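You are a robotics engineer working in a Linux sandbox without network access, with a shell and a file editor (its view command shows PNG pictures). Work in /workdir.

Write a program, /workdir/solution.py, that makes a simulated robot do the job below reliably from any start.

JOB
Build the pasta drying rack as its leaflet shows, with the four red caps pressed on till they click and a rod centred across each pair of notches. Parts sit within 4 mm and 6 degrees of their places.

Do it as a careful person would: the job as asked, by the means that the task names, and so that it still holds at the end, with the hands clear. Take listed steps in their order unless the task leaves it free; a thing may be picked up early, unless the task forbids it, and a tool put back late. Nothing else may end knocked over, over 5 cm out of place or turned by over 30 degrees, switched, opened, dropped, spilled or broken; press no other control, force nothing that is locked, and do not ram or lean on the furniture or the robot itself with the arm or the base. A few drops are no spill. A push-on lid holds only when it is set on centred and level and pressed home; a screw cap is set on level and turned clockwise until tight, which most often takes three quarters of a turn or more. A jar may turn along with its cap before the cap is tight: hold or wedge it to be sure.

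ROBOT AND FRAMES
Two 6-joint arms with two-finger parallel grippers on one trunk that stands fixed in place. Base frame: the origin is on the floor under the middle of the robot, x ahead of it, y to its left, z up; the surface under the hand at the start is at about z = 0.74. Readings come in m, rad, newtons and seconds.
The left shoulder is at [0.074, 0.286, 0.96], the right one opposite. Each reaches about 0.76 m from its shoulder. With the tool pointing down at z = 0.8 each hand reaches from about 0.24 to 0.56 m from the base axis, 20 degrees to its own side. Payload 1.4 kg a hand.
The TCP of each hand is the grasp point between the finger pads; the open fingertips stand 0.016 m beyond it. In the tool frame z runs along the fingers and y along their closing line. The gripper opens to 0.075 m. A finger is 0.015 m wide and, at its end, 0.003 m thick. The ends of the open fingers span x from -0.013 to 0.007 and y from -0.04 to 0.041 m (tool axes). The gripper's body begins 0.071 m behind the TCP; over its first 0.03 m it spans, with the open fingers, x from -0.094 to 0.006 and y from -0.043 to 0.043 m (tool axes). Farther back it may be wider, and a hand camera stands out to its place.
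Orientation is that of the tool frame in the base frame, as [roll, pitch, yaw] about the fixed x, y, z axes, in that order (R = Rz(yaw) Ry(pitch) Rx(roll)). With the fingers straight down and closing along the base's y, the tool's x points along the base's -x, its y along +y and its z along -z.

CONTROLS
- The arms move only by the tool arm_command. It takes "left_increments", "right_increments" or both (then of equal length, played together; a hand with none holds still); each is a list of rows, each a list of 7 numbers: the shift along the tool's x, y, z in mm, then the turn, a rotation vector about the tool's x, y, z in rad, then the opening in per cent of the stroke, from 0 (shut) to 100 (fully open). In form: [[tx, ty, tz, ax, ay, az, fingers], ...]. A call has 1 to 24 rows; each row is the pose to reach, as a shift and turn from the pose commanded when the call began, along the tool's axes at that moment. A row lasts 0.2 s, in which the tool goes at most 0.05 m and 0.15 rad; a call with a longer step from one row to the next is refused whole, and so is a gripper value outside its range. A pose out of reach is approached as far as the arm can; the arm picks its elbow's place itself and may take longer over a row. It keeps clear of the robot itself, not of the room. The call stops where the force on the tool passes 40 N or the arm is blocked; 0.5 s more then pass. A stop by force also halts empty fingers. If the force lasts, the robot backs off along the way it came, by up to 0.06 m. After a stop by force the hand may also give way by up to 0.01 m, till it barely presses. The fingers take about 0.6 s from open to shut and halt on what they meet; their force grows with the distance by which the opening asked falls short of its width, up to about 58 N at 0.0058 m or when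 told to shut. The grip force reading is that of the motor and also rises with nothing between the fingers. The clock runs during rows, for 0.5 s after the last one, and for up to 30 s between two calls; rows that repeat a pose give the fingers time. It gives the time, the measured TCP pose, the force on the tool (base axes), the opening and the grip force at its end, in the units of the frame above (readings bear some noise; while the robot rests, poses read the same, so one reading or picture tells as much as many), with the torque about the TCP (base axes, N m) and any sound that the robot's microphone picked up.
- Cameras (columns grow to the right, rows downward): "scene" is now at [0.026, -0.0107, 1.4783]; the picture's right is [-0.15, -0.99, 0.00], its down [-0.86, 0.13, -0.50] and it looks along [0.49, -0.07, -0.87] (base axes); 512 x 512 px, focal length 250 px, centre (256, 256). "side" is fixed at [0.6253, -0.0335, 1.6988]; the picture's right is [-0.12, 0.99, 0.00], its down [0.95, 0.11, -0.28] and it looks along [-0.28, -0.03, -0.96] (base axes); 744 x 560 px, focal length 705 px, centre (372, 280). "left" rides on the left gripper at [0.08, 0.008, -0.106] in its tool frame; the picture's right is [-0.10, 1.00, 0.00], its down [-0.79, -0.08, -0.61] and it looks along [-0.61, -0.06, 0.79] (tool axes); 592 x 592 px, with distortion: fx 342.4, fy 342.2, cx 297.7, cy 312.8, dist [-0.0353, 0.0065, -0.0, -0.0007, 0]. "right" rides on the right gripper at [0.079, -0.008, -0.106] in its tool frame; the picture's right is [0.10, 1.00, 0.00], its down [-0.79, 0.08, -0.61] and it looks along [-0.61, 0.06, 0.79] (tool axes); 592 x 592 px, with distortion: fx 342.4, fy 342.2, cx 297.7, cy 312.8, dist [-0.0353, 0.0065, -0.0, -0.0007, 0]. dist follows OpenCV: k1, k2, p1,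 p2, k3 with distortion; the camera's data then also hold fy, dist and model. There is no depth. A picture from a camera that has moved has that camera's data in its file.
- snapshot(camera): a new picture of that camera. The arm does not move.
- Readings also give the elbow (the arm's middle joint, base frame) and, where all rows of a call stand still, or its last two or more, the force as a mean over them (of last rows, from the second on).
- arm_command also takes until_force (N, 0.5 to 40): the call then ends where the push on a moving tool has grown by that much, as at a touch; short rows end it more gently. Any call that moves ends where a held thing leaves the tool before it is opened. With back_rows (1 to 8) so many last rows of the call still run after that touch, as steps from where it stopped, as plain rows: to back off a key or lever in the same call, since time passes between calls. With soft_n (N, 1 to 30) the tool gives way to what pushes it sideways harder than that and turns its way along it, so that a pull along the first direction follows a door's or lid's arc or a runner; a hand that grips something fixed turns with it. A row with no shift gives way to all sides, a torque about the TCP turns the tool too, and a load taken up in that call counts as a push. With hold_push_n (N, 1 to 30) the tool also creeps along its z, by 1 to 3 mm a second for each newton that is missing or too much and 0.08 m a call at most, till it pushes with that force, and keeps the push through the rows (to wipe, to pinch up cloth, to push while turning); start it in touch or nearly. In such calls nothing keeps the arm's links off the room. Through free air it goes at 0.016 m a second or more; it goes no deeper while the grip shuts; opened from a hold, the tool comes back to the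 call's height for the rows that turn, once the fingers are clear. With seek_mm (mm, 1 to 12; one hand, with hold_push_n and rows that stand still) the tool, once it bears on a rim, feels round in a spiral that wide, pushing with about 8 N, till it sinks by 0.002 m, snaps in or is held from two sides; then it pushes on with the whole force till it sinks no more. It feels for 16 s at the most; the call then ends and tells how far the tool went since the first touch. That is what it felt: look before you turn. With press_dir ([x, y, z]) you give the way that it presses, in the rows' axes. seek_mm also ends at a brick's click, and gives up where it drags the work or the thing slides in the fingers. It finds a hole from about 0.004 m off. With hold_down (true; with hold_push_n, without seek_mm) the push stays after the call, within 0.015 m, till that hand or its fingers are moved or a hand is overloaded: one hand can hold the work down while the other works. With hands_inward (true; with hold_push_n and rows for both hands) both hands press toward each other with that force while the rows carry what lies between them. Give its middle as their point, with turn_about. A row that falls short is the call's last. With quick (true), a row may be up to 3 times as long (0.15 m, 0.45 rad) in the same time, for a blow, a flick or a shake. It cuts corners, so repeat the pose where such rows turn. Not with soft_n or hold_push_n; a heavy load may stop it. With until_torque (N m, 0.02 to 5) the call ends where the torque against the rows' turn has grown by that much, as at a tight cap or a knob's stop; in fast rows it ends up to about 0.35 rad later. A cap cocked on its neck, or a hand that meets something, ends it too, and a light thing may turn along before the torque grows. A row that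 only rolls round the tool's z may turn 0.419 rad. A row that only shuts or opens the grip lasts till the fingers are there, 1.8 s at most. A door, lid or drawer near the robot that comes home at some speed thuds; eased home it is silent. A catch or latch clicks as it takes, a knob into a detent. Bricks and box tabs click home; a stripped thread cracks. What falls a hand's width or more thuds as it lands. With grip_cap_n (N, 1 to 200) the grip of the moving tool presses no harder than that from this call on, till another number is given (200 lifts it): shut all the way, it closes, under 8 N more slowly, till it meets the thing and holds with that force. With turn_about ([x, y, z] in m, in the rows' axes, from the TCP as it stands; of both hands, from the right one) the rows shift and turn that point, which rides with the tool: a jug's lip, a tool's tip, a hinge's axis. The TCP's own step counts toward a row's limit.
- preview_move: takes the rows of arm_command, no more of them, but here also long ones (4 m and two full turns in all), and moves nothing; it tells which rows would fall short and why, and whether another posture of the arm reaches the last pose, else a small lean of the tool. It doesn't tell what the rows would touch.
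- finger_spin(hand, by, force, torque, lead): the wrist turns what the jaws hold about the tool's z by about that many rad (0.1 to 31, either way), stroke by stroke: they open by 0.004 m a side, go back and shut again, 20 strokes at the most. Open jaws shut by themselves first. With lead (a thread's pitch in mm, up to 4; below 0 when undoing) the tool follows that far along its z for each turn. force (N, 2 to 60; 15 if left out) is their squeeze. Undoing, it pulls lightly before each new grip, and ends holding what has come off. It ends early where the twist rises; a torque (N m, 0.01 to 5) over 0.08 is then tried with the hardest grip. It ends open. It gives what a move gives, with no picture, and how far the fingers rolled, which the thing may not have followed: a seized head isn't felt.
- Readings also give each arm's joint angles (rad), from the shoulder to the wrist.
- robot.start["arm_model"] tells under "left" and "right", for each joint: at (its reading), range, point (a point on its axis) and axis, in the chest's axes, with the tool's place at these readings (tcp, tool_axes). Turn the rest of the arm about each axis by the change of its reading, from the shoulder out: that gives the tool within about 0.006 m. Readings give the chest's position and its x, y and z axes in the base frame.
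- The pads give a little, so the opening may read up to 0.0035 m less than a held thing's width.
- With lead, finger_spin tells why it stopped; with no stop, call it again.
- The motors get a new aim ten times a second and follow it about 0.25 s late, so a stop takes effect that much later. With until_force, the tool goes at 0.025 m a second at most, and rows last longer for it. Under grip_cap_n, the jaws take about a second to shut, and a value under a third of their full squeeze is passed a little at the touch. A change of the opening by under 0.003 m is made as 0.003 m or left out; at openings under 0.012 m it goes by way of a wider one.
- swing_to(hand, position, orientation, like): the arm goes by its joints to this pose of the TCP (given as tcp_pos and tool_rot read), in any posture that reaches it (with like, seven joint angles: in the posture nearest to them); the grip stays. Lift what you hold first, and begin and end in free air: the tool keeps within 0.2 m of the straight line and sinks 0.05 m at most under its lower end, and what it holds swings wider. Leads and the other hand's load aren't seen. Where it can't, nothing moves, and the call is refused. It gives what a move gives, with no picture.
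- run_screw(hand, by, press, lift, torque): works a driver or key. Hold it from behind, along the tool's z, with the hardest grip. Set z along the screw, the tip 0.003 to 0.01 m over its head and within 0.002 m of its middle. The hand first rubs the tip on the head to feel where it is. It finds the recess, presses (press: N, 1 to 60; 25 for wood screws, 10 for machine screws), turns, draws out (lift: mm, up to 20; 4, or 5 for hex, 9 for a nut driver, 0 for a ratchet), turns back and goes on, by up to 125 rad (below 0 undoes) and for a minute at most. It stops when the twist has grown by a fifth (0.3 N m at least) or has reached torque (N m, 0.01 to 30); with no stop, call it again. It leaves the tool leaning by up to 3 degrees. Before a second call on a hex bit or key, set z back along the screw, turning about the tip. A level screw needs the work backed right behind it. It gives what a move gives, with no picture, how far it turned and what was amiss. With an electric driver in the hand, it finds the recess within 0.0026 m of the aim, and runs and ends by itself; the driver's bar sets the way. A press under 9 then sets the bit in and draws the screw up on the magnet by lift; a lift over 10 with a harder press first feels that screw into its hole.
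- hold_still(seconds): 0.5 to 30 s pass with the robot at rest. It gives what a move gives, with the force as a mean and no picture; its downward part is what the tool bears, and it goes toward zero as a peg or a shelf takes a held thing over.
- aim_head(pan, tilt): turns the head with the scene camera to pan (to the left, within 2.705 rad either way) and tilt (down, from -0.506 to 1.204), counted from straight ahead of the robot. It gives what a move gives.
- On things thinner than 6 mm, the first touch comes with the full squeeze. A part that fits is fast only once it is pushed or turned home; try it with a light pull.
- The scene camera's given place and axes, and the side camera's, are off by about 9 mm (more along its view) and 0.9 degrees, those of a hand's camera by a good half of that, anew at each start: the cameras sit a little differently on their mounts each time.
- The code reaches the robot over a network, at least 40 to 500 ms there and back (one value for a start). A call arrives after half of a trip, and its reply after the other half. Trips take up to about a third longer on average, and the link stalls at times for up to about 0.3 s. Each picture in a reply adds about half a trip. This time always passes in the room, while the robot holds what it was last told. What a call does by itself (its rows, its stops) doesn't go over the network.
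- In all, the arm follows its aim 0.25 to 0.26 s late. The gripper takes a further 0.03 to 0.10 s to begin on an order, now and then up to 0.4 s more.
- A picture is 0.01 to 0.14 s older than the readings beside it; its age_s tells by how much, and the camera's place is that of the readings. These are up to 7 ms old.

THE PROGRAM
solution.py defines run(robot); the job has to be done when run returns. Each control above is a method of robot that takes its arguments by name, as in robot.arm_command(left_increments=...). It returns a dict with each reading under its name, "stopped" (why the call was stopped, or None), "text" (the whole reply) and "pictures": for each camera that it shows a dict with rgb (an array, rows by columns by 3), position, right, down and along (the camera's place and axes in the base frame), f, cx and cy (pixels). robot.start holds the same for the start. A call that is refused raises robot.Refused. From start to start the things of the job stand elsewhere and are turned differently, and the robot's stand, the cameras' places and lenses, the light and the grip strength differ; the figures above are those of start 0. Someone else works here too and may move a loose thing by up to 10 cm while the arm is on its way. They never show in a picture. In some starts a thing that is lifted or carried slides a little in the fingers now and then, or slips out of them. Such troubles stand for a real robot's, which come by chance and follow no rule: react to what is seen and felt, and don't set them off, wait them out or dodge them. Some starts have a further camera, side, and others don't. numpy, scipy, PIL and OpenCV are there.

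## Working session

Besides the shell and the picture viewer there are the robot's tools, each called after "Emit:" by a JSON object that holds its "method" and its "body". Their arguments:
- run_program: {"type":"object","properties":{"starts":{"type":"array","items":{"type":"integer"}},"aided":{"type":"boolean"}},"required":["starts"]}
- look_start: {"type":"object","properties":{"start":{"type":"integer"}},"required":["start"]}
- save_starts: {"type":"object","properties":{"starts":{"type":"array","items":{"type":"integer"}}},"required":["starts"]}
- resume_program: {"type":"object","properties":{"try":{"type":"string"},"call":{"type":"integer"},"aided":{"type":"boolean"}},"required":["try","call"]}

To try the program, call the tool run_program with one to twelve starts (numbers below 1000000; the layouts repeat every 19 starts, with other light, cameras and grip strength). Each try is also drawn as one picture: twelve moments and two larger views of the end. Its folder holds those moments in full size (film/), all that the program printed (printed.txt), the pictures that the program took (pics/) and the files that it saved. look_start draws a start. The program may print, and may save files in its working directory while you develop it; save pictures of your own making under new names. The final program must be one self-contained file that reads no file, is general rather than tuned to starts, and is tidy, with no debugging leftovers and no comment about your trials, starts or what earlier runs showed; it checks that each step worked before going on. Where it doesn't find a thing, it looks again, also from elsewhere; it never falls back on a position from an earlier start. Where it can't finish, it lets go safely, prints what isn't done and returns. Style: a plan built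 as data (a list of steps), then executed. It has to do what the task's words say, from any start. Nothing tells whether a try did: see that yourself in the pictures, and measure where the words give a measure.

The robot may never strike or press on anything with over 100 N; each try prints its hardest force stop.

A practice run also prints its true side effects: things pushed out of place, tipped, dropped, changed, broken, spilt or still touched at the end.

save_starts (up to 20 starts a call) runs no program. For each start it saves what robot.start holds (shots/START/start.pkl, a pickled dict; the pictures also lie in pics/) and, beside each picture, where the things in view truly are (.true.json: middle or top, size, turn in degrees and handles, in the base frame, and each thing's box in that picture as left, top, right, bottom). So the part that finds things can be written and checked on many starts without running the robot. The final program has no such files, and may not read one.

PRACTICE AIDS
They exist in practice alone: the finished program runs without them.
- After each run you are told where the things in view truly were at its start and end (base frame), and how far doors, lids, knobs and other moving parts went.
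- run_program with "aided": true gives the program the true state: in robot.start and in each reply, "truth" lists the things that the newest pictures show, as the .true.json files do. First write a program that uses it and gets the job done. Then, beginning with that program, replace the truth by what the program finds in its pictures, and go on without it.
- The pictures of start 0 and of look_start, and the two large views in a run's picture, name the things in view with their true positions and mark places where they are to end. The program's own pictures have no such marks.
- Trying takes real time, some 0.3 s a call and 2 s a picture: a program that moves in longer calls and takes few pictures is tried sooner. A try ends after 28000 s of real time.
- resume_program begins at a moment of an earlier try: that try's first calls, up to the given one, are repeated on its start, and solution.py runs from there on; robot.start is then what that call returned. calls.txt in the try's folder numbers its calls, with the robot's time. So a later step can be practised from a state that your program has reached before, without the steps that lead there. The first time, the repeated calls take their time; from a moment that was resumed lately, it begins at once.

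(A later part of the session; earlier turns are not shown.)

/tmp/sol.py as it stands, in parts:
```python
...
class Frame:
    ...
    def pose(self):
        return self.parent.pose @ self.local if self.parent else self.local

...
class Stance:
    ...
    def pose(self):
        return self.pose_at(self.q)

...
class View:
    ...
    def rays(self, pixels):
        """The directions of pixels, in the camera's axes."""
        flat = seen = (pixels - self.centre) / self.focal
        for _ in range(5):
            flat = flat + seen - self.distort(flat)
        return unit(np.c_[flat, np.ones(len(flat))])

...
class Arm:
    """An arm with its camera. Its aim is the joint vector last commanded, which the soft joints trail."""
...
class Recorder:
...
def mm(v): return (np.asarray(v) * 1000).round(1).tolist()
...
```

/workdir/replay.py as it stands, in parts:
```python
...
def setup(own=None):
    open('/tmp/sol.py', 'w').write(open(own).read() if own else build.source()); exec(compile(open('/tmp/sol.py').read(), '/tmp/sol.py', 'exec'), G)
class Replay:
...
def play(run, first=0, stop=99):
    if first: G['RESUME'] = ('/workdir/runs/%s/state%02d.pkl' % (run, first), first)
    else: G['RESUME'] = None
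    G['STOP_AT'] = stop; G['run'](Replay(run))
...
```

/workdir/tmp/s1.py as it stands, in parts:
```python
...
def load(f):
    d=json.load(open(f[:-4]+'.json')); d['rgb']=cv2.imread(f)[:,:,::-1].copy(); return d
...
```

```bash
cd /workdir; cat src/i_handle.py src/z_plan.py src/x_dev.py src/zz_dev.py; cat replay.py tmp/n.sh tmp/pic.py tmp/ld.py tmp/p1.py
```

```text
# ---------------------------------------------------------------- taking and setting parts

# How far things may shift: on the table, in the closing fingers, in the shut fingers, and when they are let go.
NUDGE = np.array([0.004, 0.004, 1e-4, 1e-4, 1e-4, 0.03])
CLOSING = np.array([0.001, 0.002, 0.001, 0.015, 0.015, 0.02])
SLIDING = np.array([0.003, 0.0005, 0.004, 0.005, 0.06, 0.005])
RELEASE = np.array([0.002, 0.002, 0.002, 0.02, 0.02, 0.02])
HOVER = 0.004
# A seat gives, for each key point of its part, the seated thing and the point of it that the key point meets.
Seat = namedtuple('Seat', 'name kind marks')


def seat_pose(world, seat, height=0.0):
    """The pose of a part in its seat, or so high above it, by where the things that bear it stand now."""
    keys = np.array(HANDLING[seat.kind.name].keys)
    marks = np.array([carry(world.seated[name].pose, point + height * UP) for name, point in seat.marks])
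    pose = world.base.pose @ seat.kind.rest
    have, want = pose[:3, :3] @ unit(keys[1] - keys[0]), unit(marks[1] - marks[0])
    pose = twist(np.r_[0, 0, 0, np.cross(have, want)]) @ pose
    return shift(*(marks - carry(pose, keys)).mean(0)) @ pose


def key_misses(part, pose):
    """How far a part's key points are from where they would be at a pose."""
    keys = HANDLING[part.kind.name].keys
    return carry(part.pose, keys) - carry(pose, keys)


def about_pads(part, sigma):
    """Shifts and turns of a held part about the finger pads, in the part's own axes."""
    return adjoint(inverse(part.local) @ shift(-0.003, 0, 0.006)) * sigma


def home_in(arm, look, goal, points, tolerance):
    """Creeps down to the pose goal(), looking after each step, till some points of the tool's frame are over their
    places within the tolerance."""
    for steps in range(16):
        look()
        miss = carry(arm.pose, points) - carry(goal(), points)
        height = miss[:, 2].min()
        note('  miss', mm(miss))  #dev
        if np.linalg.norm(miss[:, :2], axis=1).max() < tolerance * max(1, steps / 7) and -0.003 < height < 0.004:
            return
        arm.steer(shift(z=max(height - 0.005, 0) if height > -0.002 else 0.006) @ goal(), points, height > 0)
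    raise Trouble(f'the {arm.hand} arm does not settle')


def take(arm, part, grip, spin):
    """Grips a part and lifts it clear."""
    handling, world, pads = HANDLING[part.kind.name], arm.world, [[0, 0, 0.01]]

    def grasp(height):
        return shift(z=height) @ part.pose @ turn(2, spin) @ grip

    def look():
        if not world.track(arm.picture(), part, np.multiply(part.kind.sigma, 1.0)):
            raise Trouble(f'the {part.kind.name} is not where it was')

    arm.grip = handling.opening
    arm.travel(arm.readings_for(grasp(handling.wait)))
    look()
    arm.glide(grasp(handling.aim + 0.007))
    home_in(arm, look, lambda: grasp(handling.aim), pads, 0.0015)
    arm.steer(grasp(0.004), pads)
    arm.steer(grasp(0), pads)
    note('  at grasp', mm(arm.pose[:3, 3] - grasp(0)[:3, 3]))  #dev
    look()
    note('  at grasp', mm(arm.pose[:3, 3] - grasp(0)[:3, 3]))  #dev
    arm.set_grip(0)
    note('  shut', mm(arm.opening), mm(arm.pose[:3, 3] - grasp(0)[:3, 3]))  #dev
    if abs(arm.opening - handling.width + 0.0015) > 0.002:
        raise Trouble(f'the fingers shut to {arm.opening:.4f} m on the {part.kind.name}')
    arm.load = part
    part.hand_over(arm.stance, np.zeros(6))
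    part.loosen(about_pads(part, CLOSING))
    arm.glide(shift(z=handling.wait) @ arm.pose)
    see_load(arm, arm.picture())


def see_load(arm, view):
    part = arm.load
    before = part.local  #dev
    seen = arm.world.track(view, part, about_pads(part, SLIDING))
    note('  load', seen, mm(untwist(inverse(shift(-0.003, 0, 0.006)) @ part.local @ inverse(before) @ shift(-0.003, 0, 0.006))), 'opening', mm(arm.opening))  #dev
    if arm.opening < HANDLING[part.kind.name].width / 2:
        raise Trouble(f'the {part.kind.name} has slipped out')


def set_in(arm, seat):
    """Carries the load to its seat and lowers it in."""
    part, world = arm.load, arm.world
    handling = HANDLING[part.kind.name]
    choice = best_spin(arm, Scene(world.pieces([part])), seat_pose(world, seat), inverse(part.local), handling,
                       handling.depth + 0.02)
    if not choice:
        raise Trouble(f'the {arm.hand} arm does not reach the seat')

    def wanted(height):
        return seat_pose(world, seat, height) @ turn(2, choice[1])

    def goal(height):
        return wanted(height) @ inverse(part.local)

    def points():
        return carry(part.local, handling.keys)

    def look():
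        view = arm.picture()
        seen = [world.track(view, world.base, NUDGE)]
        seen += [world.track(view, other) for other in world.seated.values() if other is not world.base]
        note('  rack', ''.join({None: '.', True: 'o', False: 'X'}[s] for s in seen))  #dev
        see_load(arm, view)

    arm.travel(arm.readings_for(goal(handling.depth + 0.03)))
    look()
    arm.glide(goal(handling.depth + HOVER + 0.012))
    for peck in range(6):
        home_in(arm, look, lambda: goal(handling.depth + HOVER), points(), 0.0008)
        arm.steer(goal(handling.depth - 0.011), points(), False)
        note('  entered', mm(key_misses(part, wanted(handling.depth))))  #dev
        look()
        note('  entered', mm(key_misses(part, wanted(handling.depth))))  #dev
        if key_misses(part, wanted(handling.depth))[:, 2].max() < -0.004:
            break
        arm.glide(goal(handling.depth + HOVER + 0.012), 0.006)
    else:
        raise Trouble(f'the {part.kind.name} does not go in')
    arm.steer(goal(-0.001), points(), False)
    note('  down', mm(key_misses(part, wanted(0))))  #dev
    seated = arm.aim
    arm.heard = ''
    for force in (8, 14, 20, 26, 32) if part.kind is CAPS else (3,):
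        arm.command(np.linspace(arm.aim, seated + arm.yield_to(force, part.pose[:3, 3]), 4)[1:])
        note('  pressed', force, mm(key_misses(part, wanted(0))), 'click' in arm.heard)  #dev
        if 'click' in arm.heard:
            break
    look()
    note('  seated', mm(key_misses(part, wanted(0))))  #dev
    arm.relax()
    arm.load = None
    part.hand_over(world.base, RELEASE)
    arm.set_grip(handling.opening)
    arm.glide(shift(z=handling.wait) @ arm.pose)
    part.seat, world.seated[seat.name] = seat, part
    view = arm.picture()
    seen = [world.track(view, world.base, NUDGE), world.track(view, part)]
    note('  left', seen, mm(key_misses(part, wanted(0))))  #dev
    for name, point in seat.marks:
        key = min(handling.keys, key=lambda key: np.linalg.norm(carry(part.pose, key) - carry(world.seated[name].pose, point)))
        world.belief.tie(part, key, world.seated[name], point, np.array([0.003 if part.kind is RODS else 3e-4, 3e-4, 3e-4]))
    truth_check(world, [part])  #dev


def fit_part(world, attempt, seat):
    """Takes a loose part of the seat's kind and sets it in the seat."""
    loose = [part for part in world.all(seat.kind) if not part.seat]
    choice = choose_grasp(world, loose, [seat_pose(world, seat)])
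    if not choice:
        raise Trouble(f'no arm can bring a {seat.kind.name} there')
    note(' choice', choice.arm.hand, choice.score, mm(choice.part.pose[:3, 3]), 'tilt', np.degrees(np.arccos(-(seat.kind.rest @ choice.grip)[2, 2])), 'spin', choice.spin)  #dev
    take(*choice[1:])
    set_in(choice.arm, seat)

# ---------------------------------------------------------------- the plan

Step = namedtuple('Step', 'text action arguments attempts')


def make_plan():
    corners = dict(zip(('far left', 'far right', 'near left', 'near right'), CORNERS))
    seats = [Seat(f'{name} post', POSTS, [('base', [x, y, -TENON]), ('base', [x, y, 0.02])])
             for name, (x, y) in corners.items()]
    seats += [Seat(f'{row} rail', RAILS, [(f'{row} {end} post', [0, 0, POST_BODY]) for end in ('right', 'left')])
              for row in ('far', 'near')]
    seats += [Seat(f'{name} cap', CAPS, [(f'{name} post', [0, 0, POST_BODY + RAIL_HEIGHT + z]) for z in (0, 0.01)])
              for name in corners]
    seats += [Seat(f'rod {number}', RODS, [(f'{row} rail', [0, y, NOTCH_FLOOR + ROD_RADIUS]) for row in ('near', 'far')])
              for number, y in enumerate(NOTCHES, 1)]
    return [Step('find the parts', survey, (), 3)] + [Step(f'fit the {seat.name}', fit_part, (seat,), 1) for seat in seats]


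def wake(robot):
    """The world with both arms in it, each lifted a little and told where it is."""
    world = World()
    world.arms = {hand: Arm(robot, world, hand) for hand in SIDE}
    for arm in world.arms.values():
        arm.swing(arm.q - [0, 0.2, 0, 0, 0, 0])
    return world


def carry_out(world, step):
    for attempt in range(step.attempts):
        try:
            step.action(world, attempt, *step.arguments)
            return True
        except Trouble as trouble:
            print(f'{step.text}: {trouble}')
            note('TROUBLE', step.text, trouble)  #dev
    return False


def run(robot):
    robot = Recorder(robot)  #dev
    plan = make_plan()
    world = wake(robot) if not RESUME else None
    for number, step in enumerate(plan):
        if RESUME and number < RESUME[1]: continue  #dev
        world = checkpoint(robot, world, number, step)  #dev
        if not carry_out(world, step):
            print('Not done:', '; '.join(left.text for left in plan[number:]))
            break
    checkpoint(robot, world, len(plan), None)  #dev

import pickle, time, os, io, sys, traceback
np.set_printoptions(precision=4, suppress=True, linewidth=220)
RESUME = None
STOP_AT = 99
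NOTES = []
VERBOSE = 1
class Recorder:
    current = None
    def __init__(self, robot):
        self.robot, self.start, self.Refused, self.log = robot, robot.start, robot.Refused, []
        self.count = 0; self.offline = type(robot).__name__ == 'Replay'
        self.keep('start', {}, robot.start); Recorder.current = self; self.last = robot.start; self.truth = robot.start.get('truth')
    def keep(self, name, args, r):
        d = {k: v for k, v in r.items() if k != 'pictures'}
        d['pics'] = {c: {k: v for k, v in p.items() if k != 'rgb'} for c, p in r.get('pictures', {}).items()}
        self.log.append((name, args, d))
    def __getattr__(self, name):
        def call(**args):
            r = getattr(self.robot, name)(**args); self.keep(name, args, r); self.count += 1; self.last = r
            self.truth = r.get('truth', self.truth)
            return r
        return call
def note(*a):
    def f(x):
        if isinstance(x, (float, np.floating)): return '%.4g' % x
        return str(x)
    line = '[%d] ' % (Recorder.current.count if Recorder.current else 0) + ' '.join(map(f, a))
    NOTES.append(line)
    if Recorder.current.offline: print(line, flush=True)
def mm(v): return (np.asarray(v) * 1000).round(1).tolist()
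def named():
    g = globals(); out = {k: v for k, v in g.items() if isinstance(v, (Shape, Kind)) or (isinstance(v, type) and v.__module__ == Shape.__module__)}
    out.update({'FINGER%d' % s: FINGERS[s] for s in FINGERS}); return out
def flush(robot):
    if robot.offline: return
    open('notes.txt', 'w').write('\n'.join(NOTES) + '\n'); pickle.dump(robot.log, open('log.pkl', 'wb'))
class Halt(BaseException): pass
def checkpoint(robot, world, number, step):
    names = named()
    if world is None:
        class U(pickle.Unpickler):
            def persistent_load(self, k): return robot if k == 'robot' else names[k]
        world, count = U(open(RESUME[0], 'rb')).load(); robot.count = count
    note('=====', number, step.text if step else 'end', 'clock', [l[2]['clock'] for l in robot.log if 'clock' in l[2]][-1], 'cpu', time.process_time())
    if not robot.offline:
        ids = {id(v): k for k, v in names.items()}; ids[id(robot)] = 'robot'
        class P(pickle.Pickler):
            def persistent_id(self, o): return ids.get(id(o))
        with open('state%02d.pkl' % number, 'wb') as f: P(f).dump((world, robot.count))
    flush(robot)
    if number >= STOP_AT: raise Halt()
    return world

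def truth_check(world, parts=None):
    T = Recorder.current.truth
    if not T: return
    T = T['things'] if isinstance(T, dict) else T
    tb = [x for x in T if x['name'] == 'rack base']
    M = shift(*tb[0]['centre'][:2]) @ turn(2, np.radians((tb[0]['yaw'] + 180) % 180 - 90)) @ BASES.rest @ inverse(world.base.pose) if tb else np.eye(4)
    out = []
    for p in parts or world.parts[1:]:
        c = carry(M @ p.pose, [0, 0, {'post': 0.081, 'rod': 0, 'rail': 0.011, 'cap': 0.0105, 'base': -0.014}[p.kind.name]])
        out.append(p.kind.name + str(mm(min([c - x['centre'] for x in T], key=np.linalg.norm))))
    note('truth', *out)

real_run = run
def run(robot):
    try:
        real_run(robot)
    except Halt:
        pass
    except Exception:
        note(traceback.format_exc()); print(traceback.format_exc()[-700:])
    flush(Recorder.current)
"""replay.py RUN [from step] [stop step] : runs the present source on the replies recorded in a run.  env OV=n1,n2 saves overlays"""
import sys, os, glob, json, pickle, cv2
sys.path.insert(0, '/workdir'); import build
G = {'__name__': 'sol'}
def setup(own=None):
    open('/tmp/sol.py', 'w').write(open(own).read() if own else build.source()); exec(compile(open('/tmp/sol.py').read(), '/tmp/sol.py', 'exec'), G)
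class Replay:
    class Refused(Exception): pass
    def __init__(self, run):
        self.dir = '/workdir/runs/' + run; self.log = pickle.load(open(self.dir + '/log.pkl', 'rb'))
        self.files = sorted(glob.glob(self.dir + '/pics/*.png'), key=lambda f: int(os.path.basename(f).split('_')[0])); self.first = int(open(self.dir + '/notes.txt').readline().split(']')[0][1:]) if 'RESUME = None' not in open(self.dir + '/solution.py').read() else 0
        snaps = [k for k, l in enumerate(self.log) if k and l[2]['pics']]; files = self.files[len(self.files) - len(snaps):]; self.file = dict(zip(snaps, files))
        self.start = self.reply(0)
    def reply(self, k):
        r = dict(self.log[k][2]); r['pictures'] = {c: dict(p) for c, p in r['pics'].items()}
        if k in self.file:
            for p in r['pictures'].values(): p['rgb'] = cv2.imread(self.file[k])[:, :, ::-1].copy()
        return r
    def __getattr__(self, name):
        def call(**a):
            k = G['Recorder'].current.count + 1 - self.first
            if k >= len(self.log) or self.log[k][0] != name: print('DIVERGED at', k + self.first, name); raise G['Halt']()
            return self.reply(k)
        return call
def overlay(W, view, parts=None, scale=2):
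    np = G['np']; inverse, carry = G['inverse'], G['carry']
    im = cv2.resize((255 * (view.rgb[..., ::-1] / 255) ** 0.6).astype('uint8'), None, fx=scale, fy=scale, interpolation=cv2.INTER_CUBIC)
    for p in parts or W.parts:
        rel = inverse(view.pose) @ p.pose; o = view.outline(p.shape, rel, W.surroundings(view, [p]))
        if not len(o.points): continue
        px = view.pixels(carry(rel, o.points)); off, st = view.edges(px, o.normals); c = view.parts_colours(px + o.normals * off[:, None], o)
        for a, e, s, k in zip(px, off, st, c):
            col = (0, 255, 0) if abs(e) < 0.8 and s > 2.5 and k > 0.2 else (255, 255, 0) if abs(e) < 0.8 and s > 2.5 else (255, 0, 255)
            cv2.circle(im, tuple(((a + 0.5) * scale * 16 - 8).astype(int)), int(14 * scale ** 0.3), col, -1, cv2.LINE_AA, 4)
    return im
def play(run, first=0, stop=99):
    if first: G['RESUME'] = ('/workdir/runs/%s/state%02d.pkl' % (run, first), first)
    else: G['RESUME'] = None
    G['STOP_AT'] = stop; G['run'](Replay(run))
def hook(wanted):
    track = G['World'].track
    def tracked(self, view, part, *a, **k):
        r = track(self, view, part, *a, **k); n = G['Recorder'].current.count
        if n in wanted: cv2.imwrite('/workdir/tmp/ov%d.png' % n, overlay(self, view, scale=int(os.environ.get('SC', 2))))
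        return r
    G['World'].track = tracked
if __name__ == '__main__':
    setup('/workdir/runs/%s/solution.py' % sys.argv[1] if os.environ.get('OWN') else None)
    if os.environ.get('OV'): hook([int(x) for x in os.environ['OV'].split(',')])
    play(sys.argv[1], *map(int, sys.argv[2:]))
#!/bin/bash
# n.sh RUN [grep-v pattern]
grep -v -E "steer|${2:-zzzz}" /workdir/runs/$1/notes.txt | tr -d ',' | sed 's/\.0\b//g; s/  */ /g; s/opening.*//' | cut -c1-150 | awk '{n=$1; if(n==p){$1=""; printf " |%s",$0} else {printf "\n%s",$0}; p=n}'; echo
"""pic.py RUN cols size gamma  n:cx,cy,r ...  (n = my call count)"""
import sys,subprocess; sys.path.insert(0,'/workdir'); import replay
r=replay.Replay(sys.argv[1]); a=[]
for x in sys.argv[5:]:
    n,b=(x.split(':')+['296,296,296'])[:2]; k=int(n)-r.first; k=max(j for j in r.file if j<=k); a.append(r.file[k]+':'+b)
subprocess.run(['python3','/workdir/tmp/crop.py','/workdir/tmp/m.png',*sys.argv[2:5],*a])
import sys; sys.path.insert(0,'/workdir'); import replay; replay.setup(); globals().update({k:v for k,v in replay.G.items() if k!='__name__'})
def load_state(run,step):
    r=Recorder(replay.Replay(run)); replay.G['RESUME']=('/workdir/runs/%s/state%02d.pkl'%(run,step),step); return checkpoint(r,None,step,None)
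def gaps(arm,q,opening,load=None,without=()):
    out=[]; tool=arm.stance.pose_at(q); names={id(v):k for k,v in named().items()}
    for sh,po in arm_pieces(arm.hand,arm.stance.true_joints(q),opening,tool)+([(load[0],tool@load[1])] if load else []):
        for s2,p2 in arm.obstacles(without).pieces:
            g=Scene([(s2,p2)]).gap(carry(po,sh.skin))
            if g<0.025: out.append((round(g*1000),names.get(id(sh)),names.get(id(s2)),p2[:3,3].round(2).tolist()))
    return sorted(out,key=lambda o:o[0])
import pickle,json,glob,time,sys
import sys; sys.path.insert(0,'/workdir'); import build as B; exec(compile(B.source(),'sol','exec'))
class R: pass
def build(s):
    r=R(); r.start=pickle.load(open(f'shots/{s}/start.pkl','rb')); W=World()
    for h in SIDE: W.arms[h]=Arm(r,W,h)
    T={}
    for f in glob.glob(f'shots/{s}/pics/*.true.json'):
        for t in json.load(open(f))['things']: T[(t['name'],tuple(t['centre']))]=t
    for name,kind in (('rack base',BASES),('rack post',POSTS),('drying rod',RODS),('notched rail',RAILS),('post cap',CAPS)):
        for t in T.values():
            if t['name']==name: W.parts.append(Part(W.belief,kind,shift(*t['centre'][:2])@turn(2,np.radians((t['yaw']+180)%180-90))@kind.rest,kind.sigma))
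    W.add_stand(); return W
for s in map(int,sys.argv[1:]):
    W=build(s); B=W.base.pose; t=time.time(); out=[]
    seats={POSTS.name:[B@shift(*c) for c in CORNERS],RAILS.name:[B@shift(x,0,POST_BODY) for x in(HOLE_X,-HOLE_X)],CAPS.name:[B@shift(*c,POST_BODY+RAIL_HEIGHT) for c in CORNERS],RODS.name:[B@shift(0,y,POST_BODY+NOTCH_FLOOR+ROD_RADIUS)@turn(1,np.pi/2) for y in NOTCHES]}
    for kind in (POSTS,RAILS,CAPS,RODS):
        out.append('|')
        for seat in seats[kind.name]:
            free=[p for p in W.all(kind) if not p.seat]
            if not free: continue
            c=choose_grasp(W,free,[seat]); p=c.part if c else free[0]
            if c:
                T=p.pose@turn(2,c.spin)@c.grip; out.append('%s%d%s:%.1f'%(c.arm.hand[0],round(np.degrees(np.arccos(-(kind.rest@c.grip)[2,2]))),'e' if kind is RODS and c.grip[2,3]<-0.05 else '',-c.score))
            else: out.append('NONE')
            p.put(None,seat,kind.sigma); p.seat=1
    print(s,*out,'%.0fs'%(time.time()-t),flush=True)
```

View /workdir/start0/pics/000_side.png

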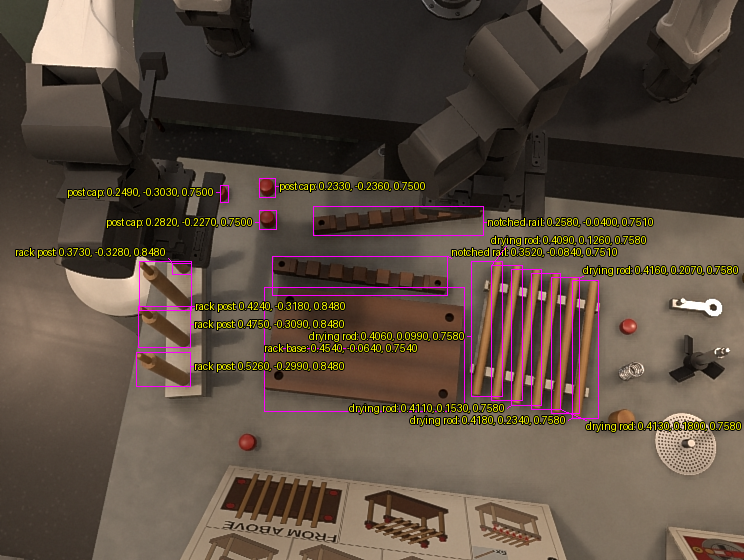

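```bash
cd /workdir; cat tmp/lay.py; python3 - <<'E'
import json,glob
for s in range(19):
    T={}
    for f in glob.glob(f'shots/{s}/pics/*.true.json'):
        for t in json.load(open(f))['things']: T[(t['name'],tuple(t['centre']))]=t
    def L(n): return [t for t in T.values() if t['name']==n]
    f=lambda t:'(%d,%d)'%(t['centre'][0]*1000,t['centre'][1]*1000)
    g=lambda t:f(t)+'%d'%((t['yaw']+180)%180-90)
    print(s,'B',*map(g,L('rack base')),'R',*map(g,L('notched rail')),'C',*map(f,L('post cap')),'P',*map(f,L('rack post')[::3]),'D',*map(g,L('drying rod')[::5]))
print(set(t['name'] for t in T.values()))
E
```

```text
import json,glob,pickle
import numpy as np
for s in range(19):
    th={}
    for f in glob.glob(f'shots/{s}/pics/*.true.json'):
        for t in json.load(open(f))['things']:
            th[(t['name'],tuple(t['centre']))]=t
    st=pickle.load(open(f'shots/{s}/start.pkl','rb'))
    print('==',s,list(st['pictures']),st['left_tcp_pos'],st['right_tcp_pos'],st['chest position'],st['head pan, tilt'])
    for n in sorted(set(k[0] for k in th)):
        L=[t for k,t in th.items() if k[0]==n]
        print('  ',n,len(L),L[0]['size'],[(*t['centre'],t['yaw']) for t in L])
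0 B (454,-64)0 R (352,-84)-1 (258,-40)13 C (233,-236) (282,-227) (249,-303) P (373,-328) (526,-299) D (418,234)-5 (406,99)-5
1 B (503,-74)-3 R (364,-95)3 (300,-78)-3 C (655,-306) (277,-255) (308,-310) P (398,-263) (552,-285) D (339,228)6 (353,94)6
2 B (466,-72)0 R (352,-69)-4 (268,17)-16 C (266,-285) (632,-187) (376,-292) P (437,-259) (592,-243) D (464,227)-2 (460,92)-2
3 B (474,-29)-11 R (337,-30)-1 (272,-68)4 C (323,-218) (405,-304) (603,-131) P (402,-215) (557,-221) D (485,284)1 (486,149)1
4 B (458,-73)-1 R (348,-81)1 (245,-30)-4 C (314,-272) (237,-231) (601,-312) P (388,-288) (544,-280) D (480,227)7 (496,93)7
5 B (472,-34)-5 R (343,-18)-2 (279,26)-6 C (242,-251) (458,-276) (536,-298) P (374,-210) (530,-222) D (458,283)0 (458,148)0
6 B (469,-91)-1 R (358,-86)-5 (284,-82)-3 C (400,-335) (597,-351) (608,-309) P (393,-269) (549,-270) D (430,225)-12 (401,93)-12
7 B (406,-87)1 R (293,-54)2 (230,5)-2 C (534,-227) (633,-308) (489,-290) P (275,-280) (431,-263) D (414,219)5 (427,85)5
8 B (507,-140)3 R (405,-130)0 (332,-81)-11 C (332,-330) (379,-302) (589,-382) P (432,-315) (588,-315) D (489,176)11 (516,44)11
9 B (455,-28)-1 R (346,-32)-5 (277,-26)3 C (381,-260) (597,-269) (458,-273) P (400,-200) (556,-203) D (526,276)-12 (498,144)-12
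10 B (429,-16)1 R (298,-23)3 (225,-23)8 C (185,-222) (323,-237) (555,48) P (377,-243) (531,-217) D (409,282)-4 (398,147)-4
11 B (474,-80)-3 R (347,-68)-3 (269,2)17 C (579,-274) (617,-344) (241,-278) P (335,-286) (486,-326) D (480,227)-9 (459,94)-9
12 B (432,-34)1 R (318,-25)5 (221,-8)10 C (205,-207) (545,-51) (305,-288) P (370,-227) (526,-215) D (345,291)-4 (335,156)-4
13 B (491,-80)-3 R (369,-48)6 (256,-110)14 C (675,-317) (532,-333) (438,-350) P (381,-273) (537,-267) D (473,241)2 (478,106)2
14 B (457,-18)1 R (355,-30)0 (252,-53)2 C (504,-298) (552,-263) (281,-256) P (381,-202) (537,-206) D (460,278)0 (460,143)0
15 B (475,-80)0 R (381,-55)0 (327,-29)1 C (590,-106) (553,-333) (304,-310) P (416,-258) (572,-262) D (456,237)5 (468,103)5
16 B (473,-136)1 R (360,-115)-5 (273,-131)-11 C (302,-390) (610,-207) (366,-271) P (386,-354) (542,-357) D (369,186)11 (395,54)11
17 B (489,-68)2 R (355,-51)5 (285,-24)4 C (389,-346) (626,-215) (664,-297) P (371,-262) (527,-261) D (445,242)-1 (442,107)-1
18 B (506,-77)0 R (367,-81)3 (279,-84)4 C (237,-313) (320,-341) (602,-119) P (367,-255) (523,-262) D (516,228)-10 (493,95)-10
{'drying rod', 'post cap', 'notched rail', 'rack base', 'rack post'}
```

```bash
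cd /workdir; python3 - <<'E'
import pickle,glob,re,collections
C=collections.Counter()
for f in sorted(glob.glob('runs/*/log.pkl')):
    try: L=pickle.load(open(f,'rb'))
    except Exception as e: print(f,e); continue
    for l in L:
        try: t=l[2].get('text','')
        except Exception: continue
        for line in t.split('\n'):
            k=re.sub(r'[-+]?\d+\.?\d*(e-?\d+)?','#',line)
            C[k[:260]]+=1
for k,v in C.most_common(70): print(v,k)
E
```

```text
861 clock: #
861 left_tcp_pos: [#, #, #]
861 left_tool_rot: [#, #, #]
861 left_force: [#, #, #]
861 left_torque: [#, #, #]
861 left_opening: #
861 left_gripper_force: #
861 left_joint angles: [#, #, #, #, #, #, #]
861 left_elbow: [#, #, #]
861 right_tcp_pos: [#, #, #]
861 right_tool_rot: [#, #, #]
861 right_force: [#, #, #]
861 right_torque: [#, #, #]
861 right_opening: #
861 right_gripper_force: #
861 right_joint angles: [#, #, #, #, #, #, #]
861 right_elbow: [#, #, #]
861 chest position: [#, #, #]
861 chest axes: [[#, #, #], [#, #, #], [#, #, #]]
861 head pan, tilt: [#, #]
615 right joints allow a turn about the tool's z of: [#, #]
438 taken
193 left joints allow a turn about the tool's z of: [#, #]
27 left_mean force: [#, #, #]
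27 right_mean force: [#, #, #]
2 stopped in row # (right hand): the force on the tool changed by as much as was asked; the commanded pose now lies on the row's line, as far along as the tool got
1 every row is in reach
1 left hand out of reach, approached as far as the arm can: row # (row #: the arm can't take that pose from this posture; short by # m and # rad)
1 left hand out of reach, approached as far as the arm can: row # (row #: joint # at its end (# is at the shoulder); short by # m and # rad)
1 right hand out of reach, approached as far as the arm can: row # (row #: joint # at its end (# is at the shoulder); short by # m and # rad)
```

```bash
cd /workdir; ls runs/014_start0 runs/014_start0/pics | head -40; grep -c . runs/014_start0/notes.txt; head -30 runs/014_start0/notes.txt | cut -c1-250; cat tmp/crop.py tmp/mont.py
```

```text
runs/014_start0:
calls.txt
film
film.png
log.pkl
notes.txt
pics
printed.txt
solution.py
state00.pkl
state01.pkl
state02.pkl
state03.pkl
state04.pkl
state05.pkl
state06.pkl
state17.pkl

runs/014_start0/pics:
000_left.json
000_left.png
000_right.json
000_right.png
000_scene.json
000_scene.png
000_side.json
000_side.png
006_right.json
006_right.png
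008_right.json
008_right.png
011_right.json
011_right.png
013_right.json
013_right.png
016_right.json
016_right.png
018_right.json
018_right.png
021_right.json
275
[2] ===== 0 find the parts clock 1.8 cpu 0.3165
[36] sightings ['r', 'r', 'r', 'r', 'r', 'l', 'l', 'l', 'l', 'l', 'l']
[36] rail ([353.0, -86.0, 740.1], 0.92) ([259.4, -41.1, 740.1], 0.87)
[36] cap ([380.8, 286.9, 739.6], 0.33) ([282.9, -226.6, 739.9], 1.0) ([233.7, -235.1, 740.0], 0.99) ([249.5, -302.8, 739.8], 0.99)
[36] cap ([281.8, -227.6, 740.0], 1.0) ([232.6, -236.1, 740.0], 0.99) ([248.4, -303.8, 739.9], 0.99) ([597.0, -206.4, 739.9], 0.91)
[36] rod ([408.4, 97.8, 757.6], 0.82) ([422.1, 232.7, 757.5], 0.82) ([410.8, 124.9, 758.5], 0.75) ([413.5, 152.0, 758.4], 0.8) ([416.3, 178.8, 758.2], 0.81) ([419.4, 205.7, 757.5], 0.8)
[36] post ([371.3, -329.4, 767.7], 0.75) ([524.8, -302.2, 767.5], 0.79) ([473.4, -311.2, 767.5], 0.75) ([428.1, -320.7, 767.6], 0.43)
[36] post ([370.7, -329.4, 767.8], 0.68) ([524.3, -302.5, 767.5], 0.8) ([483.4, -312.0, 766.9], 0.37)
[36] post ([371.9, -329.4, 767.8], 0.67) ([525.5, -302.3, 767.4], 0.67)
[36] TROUBLE find the parts not every post is seen
[70] post ([421.8, -320.2, 767.9], 0.74) ([472.9, -311.4, 767.9], 0.75)
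[70] truth rail[-0.5, 0.3, 0.2] rail[-0.4, 1.0, 0.3] cap[-1.2, 0.6, 0.5] cap[-1.4, 1.1, 0.6] cap[-1.5, 0.5, 0.5] cap[70.9, 94.3, -97.6] rod[1.5, 0.7, -0.3] rod[2.9, 0.7, -0.2] rod[0.8, 0.9, 0.6] rod[1.5, 0.9, 0.6] rod[2.3, 0.8, 0.4] rod[2.3, 0.7, -0.
[70] ===== 1 fit the far left post clock 122 cpu 17.44
[70]  choice right -0.7986 [371.5, -329.4, 767.7] tilt 36 spin 6.109
[76]   miss [[-1.1, -0.6, 6.1]]
[77]    steer [2.5, 12.8, 10.6, -22.0, 0.0, 0.0] lead [3.6, 14.1, 6.8, -11.2, 1.0, 2.0] got [6.3, 20.2, 8.7, -20.4, 2.4, 1.9]
[78]   miss [[-0.6, 0.7, -0.5]]
[79]    steer [0.0, 11.8, 25.1, -41.4, 2.9, 0.0] lead [2.4, 9.4, 6.7, -10.8, 6.4, 1.4] got [0.5, 14.9, 23.1, -40.2, 4.6, -0.7]
[80]    steer [0.0, 3.8, 13.4, -20.5, 0.0, 1.0] lead [1.9, 6.3, 8.7, -12.0, 4.7, 5.6] got [0.3, 3.2, 14.3, -17.5, 0.1, 4.2]
[80]   at grasp [-0.9, 0.4, -0.5]
[81]   at grasp [-1.1, 0.4, -0.2]
[82]   shut 16.7 [-0.8, 0.4, -0.4]
[84]   load True [0.2, 0.3, 2.5, 0.9, -2.9, -4.4] opening 16.7
[87]   rack o
[87]   load True [-0.3, 0.0, 0.5, 0.7, 2.6, 2.3] opening 16.7
[89]   rack o
[89]   load True [-0.3, 0.0, 0.2, 0.8, 2.8, 1.1] opening 16.7
[89]   miss [[-3.3, -3.1, 2.4], [-2.8, -2.6, 2.4]]
[90]    steer [0.0, -7.6, 30.0, -39.0, -2.1, -0.7] lead [2.4, -9.2, 6.2, -11.0, -8.7, -6.4] got [-1.4, 1.3, 27.6, -30.9, -5.9, -6.1]
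[91]   rack o
import sys,numpy as np
from PIL import Image, ImageDraw
# crop.py out cols size gamma  file:cx,cy,r ...
out=sys.argv[1]; cols=int(sys.argv[2]); S=int(sys.argv[3]); g=float(sys.argv[4]); fs=sys.argv[5:]
W=Image.new('RGB',(S*cols,S*((len(fs)+cols-1)//cols)))
for k,f in enumerate(fs):
    n,b=f.split(':'); cx,cy,r=map(int,b.split(','))
    a=np.asarray(Image.open(n).convert('RGB').crop((cx-r,cy-r,cx+r,cy+r)))/255.
    i=Image.fromarray((a**g*255).astype('uint8')).resize((S,S),Image.BICUBIC)
    ImageDraw.Draw(i).text((3,3),f.split('/')[-1],fill=(255,255,0))
    W.paste(i,(S*(k%cols),S*(k//cols)))
W.save(out)
import sys
from PIL import Image, ImageDraw
out=sys.argv[1]; cols=int(sys.argv[2]); sc=float(sys.argv[3]); fs=sys.argv[4:]
ims=[Image.open(f).convert('RGB') for f in fs]
w=int(max(i.width for i in ims)*sc);h=int(max(i.height for i in ims)*sc)
W=Image.new('RGB',(w*cols,h*((len(ims)+cols-1)//cols)))
for k,(i,f) in enumerate(zip(ims,fs)):
    i=i.resize((int(i.width*sc),int(i.height*sc)),Image.LANCZOS)
    ImageDraw.Draw(i).text((3,3),f.split('/')[-1],fill=(255,255,0))
    W.paste(i,(w*(k%cols),h*(k//cols)))
W.save(out)
```

```bash
cd /workdir; python3 tmp/pic.py 014_start0 4 400 0.7 6 8 11 13 16 18 21 23 26 28 30 32; ls runs/014_start0/pics/*.png | head -24 | xargs -n1 basename | tr '\n' ' '
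```

```text
000_left.png 000_right.png 000_scene.png 000_side.png 006_right.png 008_right.png 011_right.png 013_right.png 016_right.png 018_right.png 021_right.png 023_right.png 026_right.png 030_left.png 033_left.png 035_left.png 037_left.png 040_left.png 042_left.png 045_left.png 049_right.png 052_right.png 054_right.png 056_right.png 
```

View /workdir/tmp/m.png

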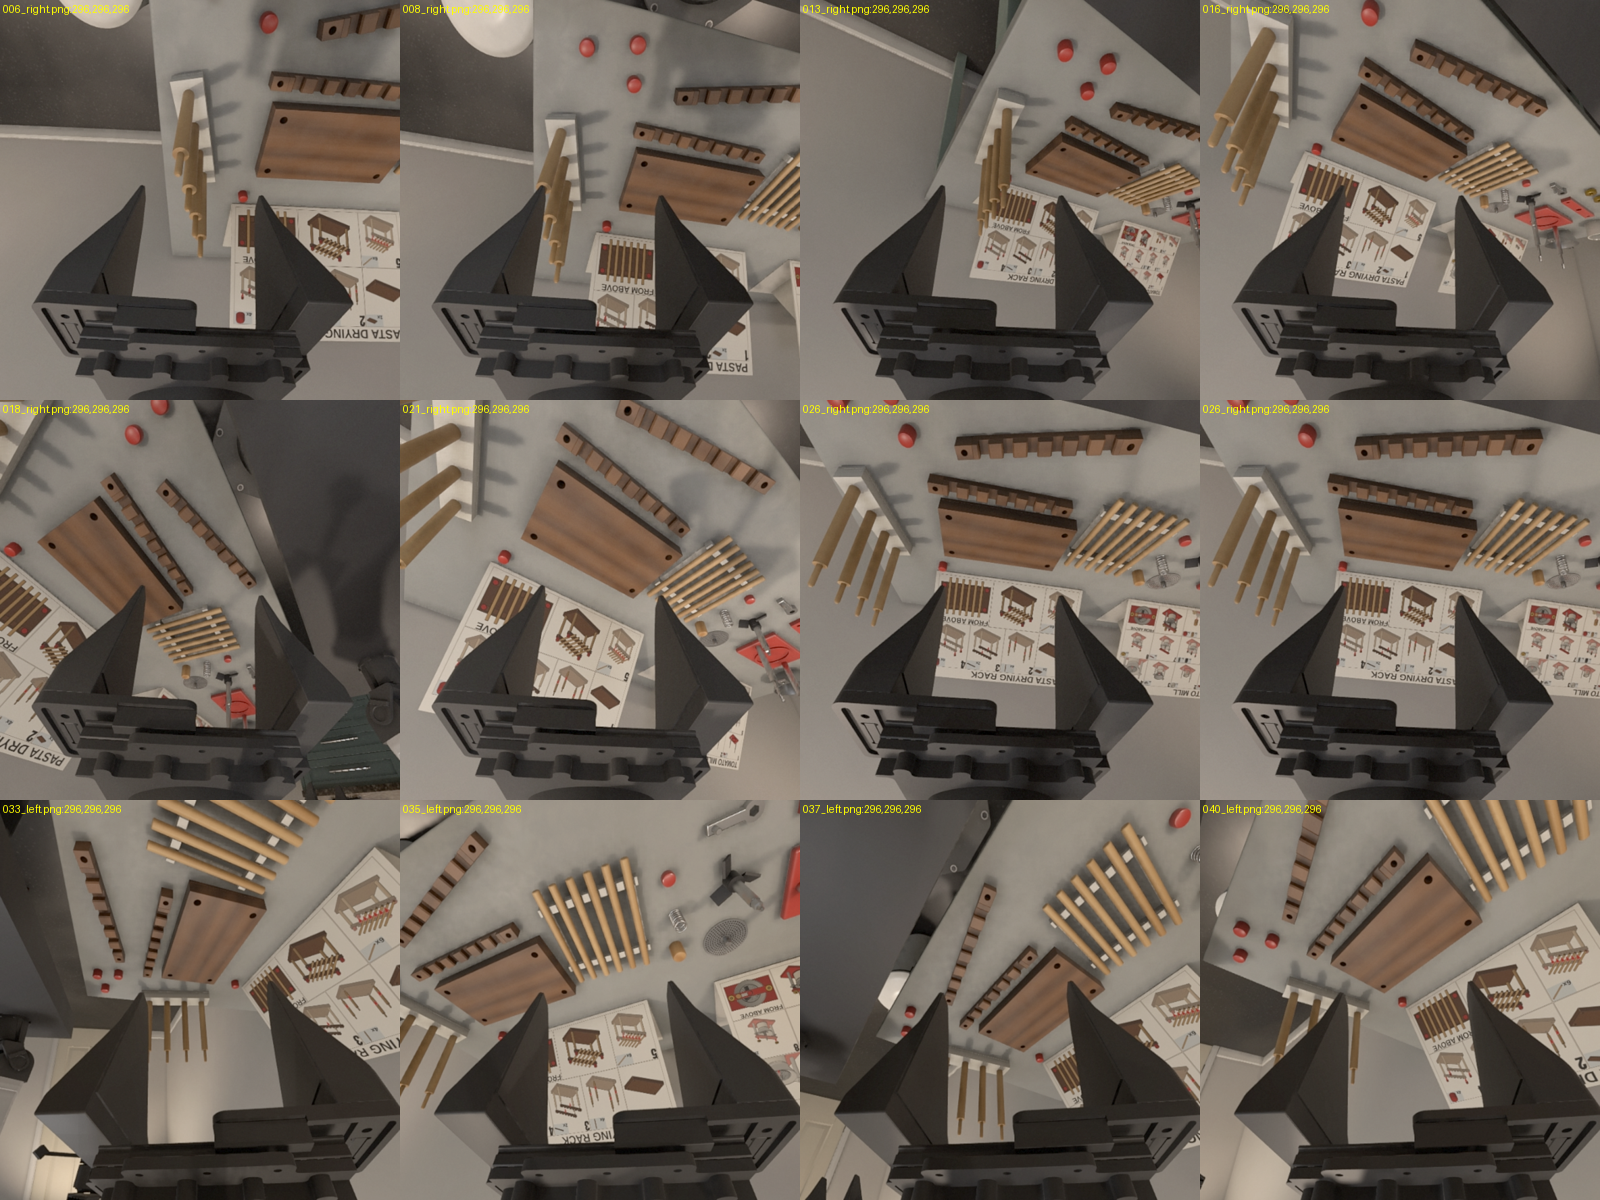

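```bash
cd /workdir; python3 tmp/crop.py tmp/m.png 2 800 0.7 runs/014_start0/pics/016_right.png:260,330,130 runs/014_start0/pics/026_right.png:320,330,130 runs/014_start0/pics/035_left.png:290,170,130 runs/014_start0/pics/033_left.png:350,100,130
```

```text
(no output)
```

View /workdir/tmp/m.png

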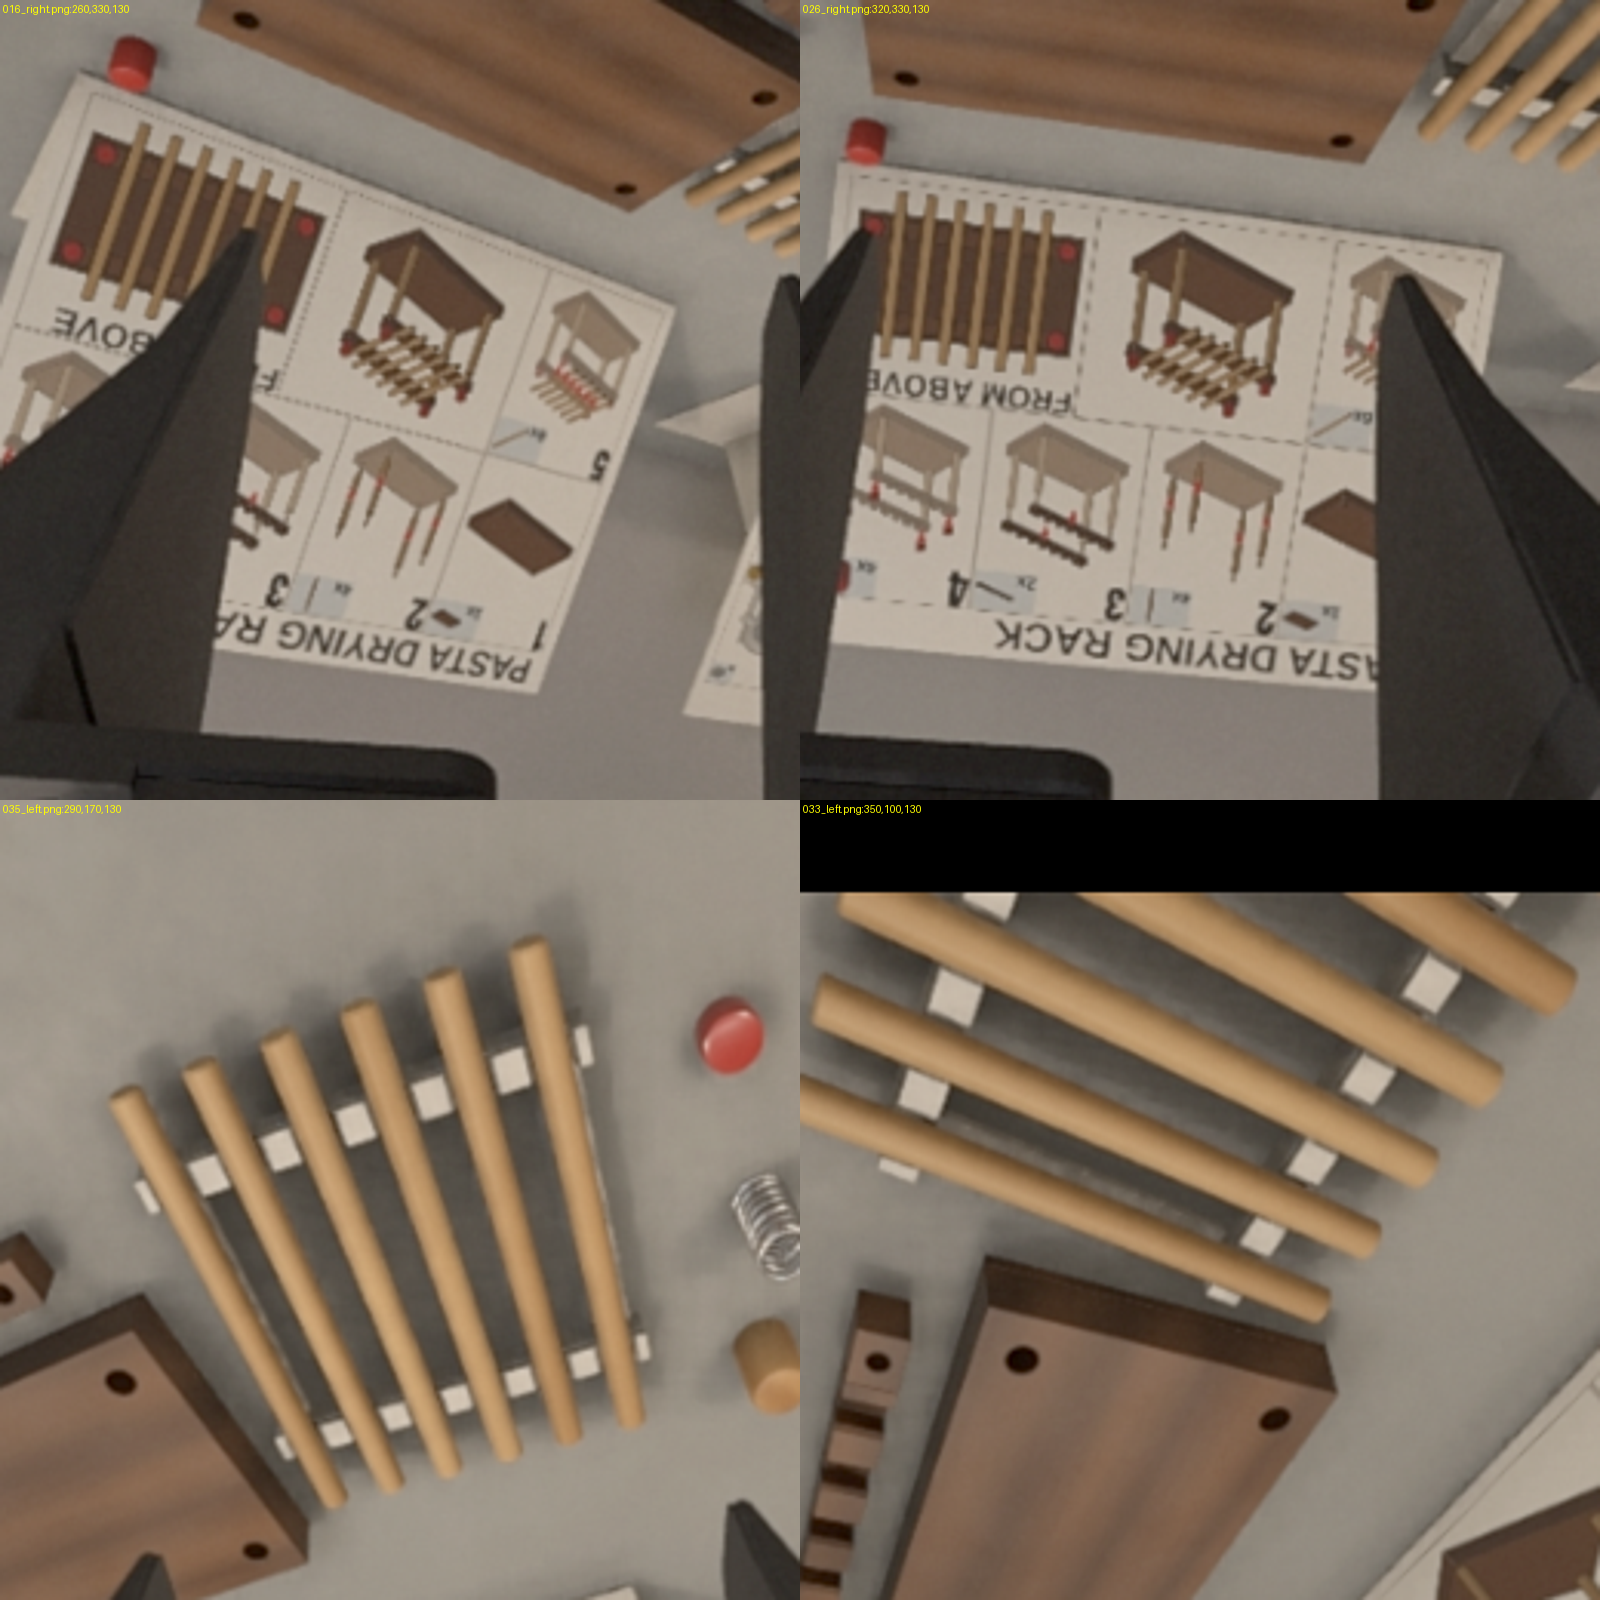

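```bash
cd /workdir; cat > tmp/tri.py <<'E'
import sys,os; sys.path.insert(0,'/workdir'); import replay; replay.setup(); G=replay.G; globals().update({k:v for k,v in G.items() if k!='__name__'})
V={}; pic=Arm.picture
R=replay.Replay('014_start0')
def p(self,keep=False):
    v=pic(self,keep); V[os.path.basename(R.file[Recorder.current.count])[:3]]=v; return v
Arm.picture=p; G['note']=lambda *a:None
replay.play('014_start0',0,1)
C={'016':(260,330),'026':(320,330),'035':(290,170),'033':(350,100)}
def tri(*obs):
    A=np.zeros((3,3));b=np.zeros(3)
    for n,x,y in obs:
        v=V[n]; px=np.array([C[n]])-130+np.array([[x,y]])*260/800-0.5; d=v.pose[:3,:3]@v.rays(px)[0]; M=np.eye(3)-np.outer(d,d); A+=M; b+=M@v.pose[:3,3]
    return mm(np.linalg.solve(A,b))
for name,a,b in (('foot r',(80,72),(38,162)),('foot l',(676,306),(702,254)),('2',(415,612),(465,620)),('3',(278,590),(315,605))): print(name,tri(('016',*a),('026',*b)))
for a,b in (((148,395),(98,370)),((208,374),(122,293)),((280,350),(155,195)),((284,646),(423,495)),((338,632),(462,437)),((396,616),(511,362))): print('tooth',tri(('035',*a),('033',*b)))
E
python3 tmp/tri.py 2>&1 | tail -12
```

```text
find the parts: not every post is seen
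foot r [628.0, -227.4, 745.5]
foot l [634.6, 194.2, 743.7]
2 [763.0, 74.6, 967.6]
3 [758.2, -26.2, 968.7]
tooth [347.0, 94.0, 757.0]
tooth [349.6, 117.0, 755.5]
tooth [352.9, 143.9, 754.7]
tooth [467.3, 80.9, 755.6]
tooth [467.9, 107.0, 759.4]
tooth [472.0, 132.6, 757.0]
```

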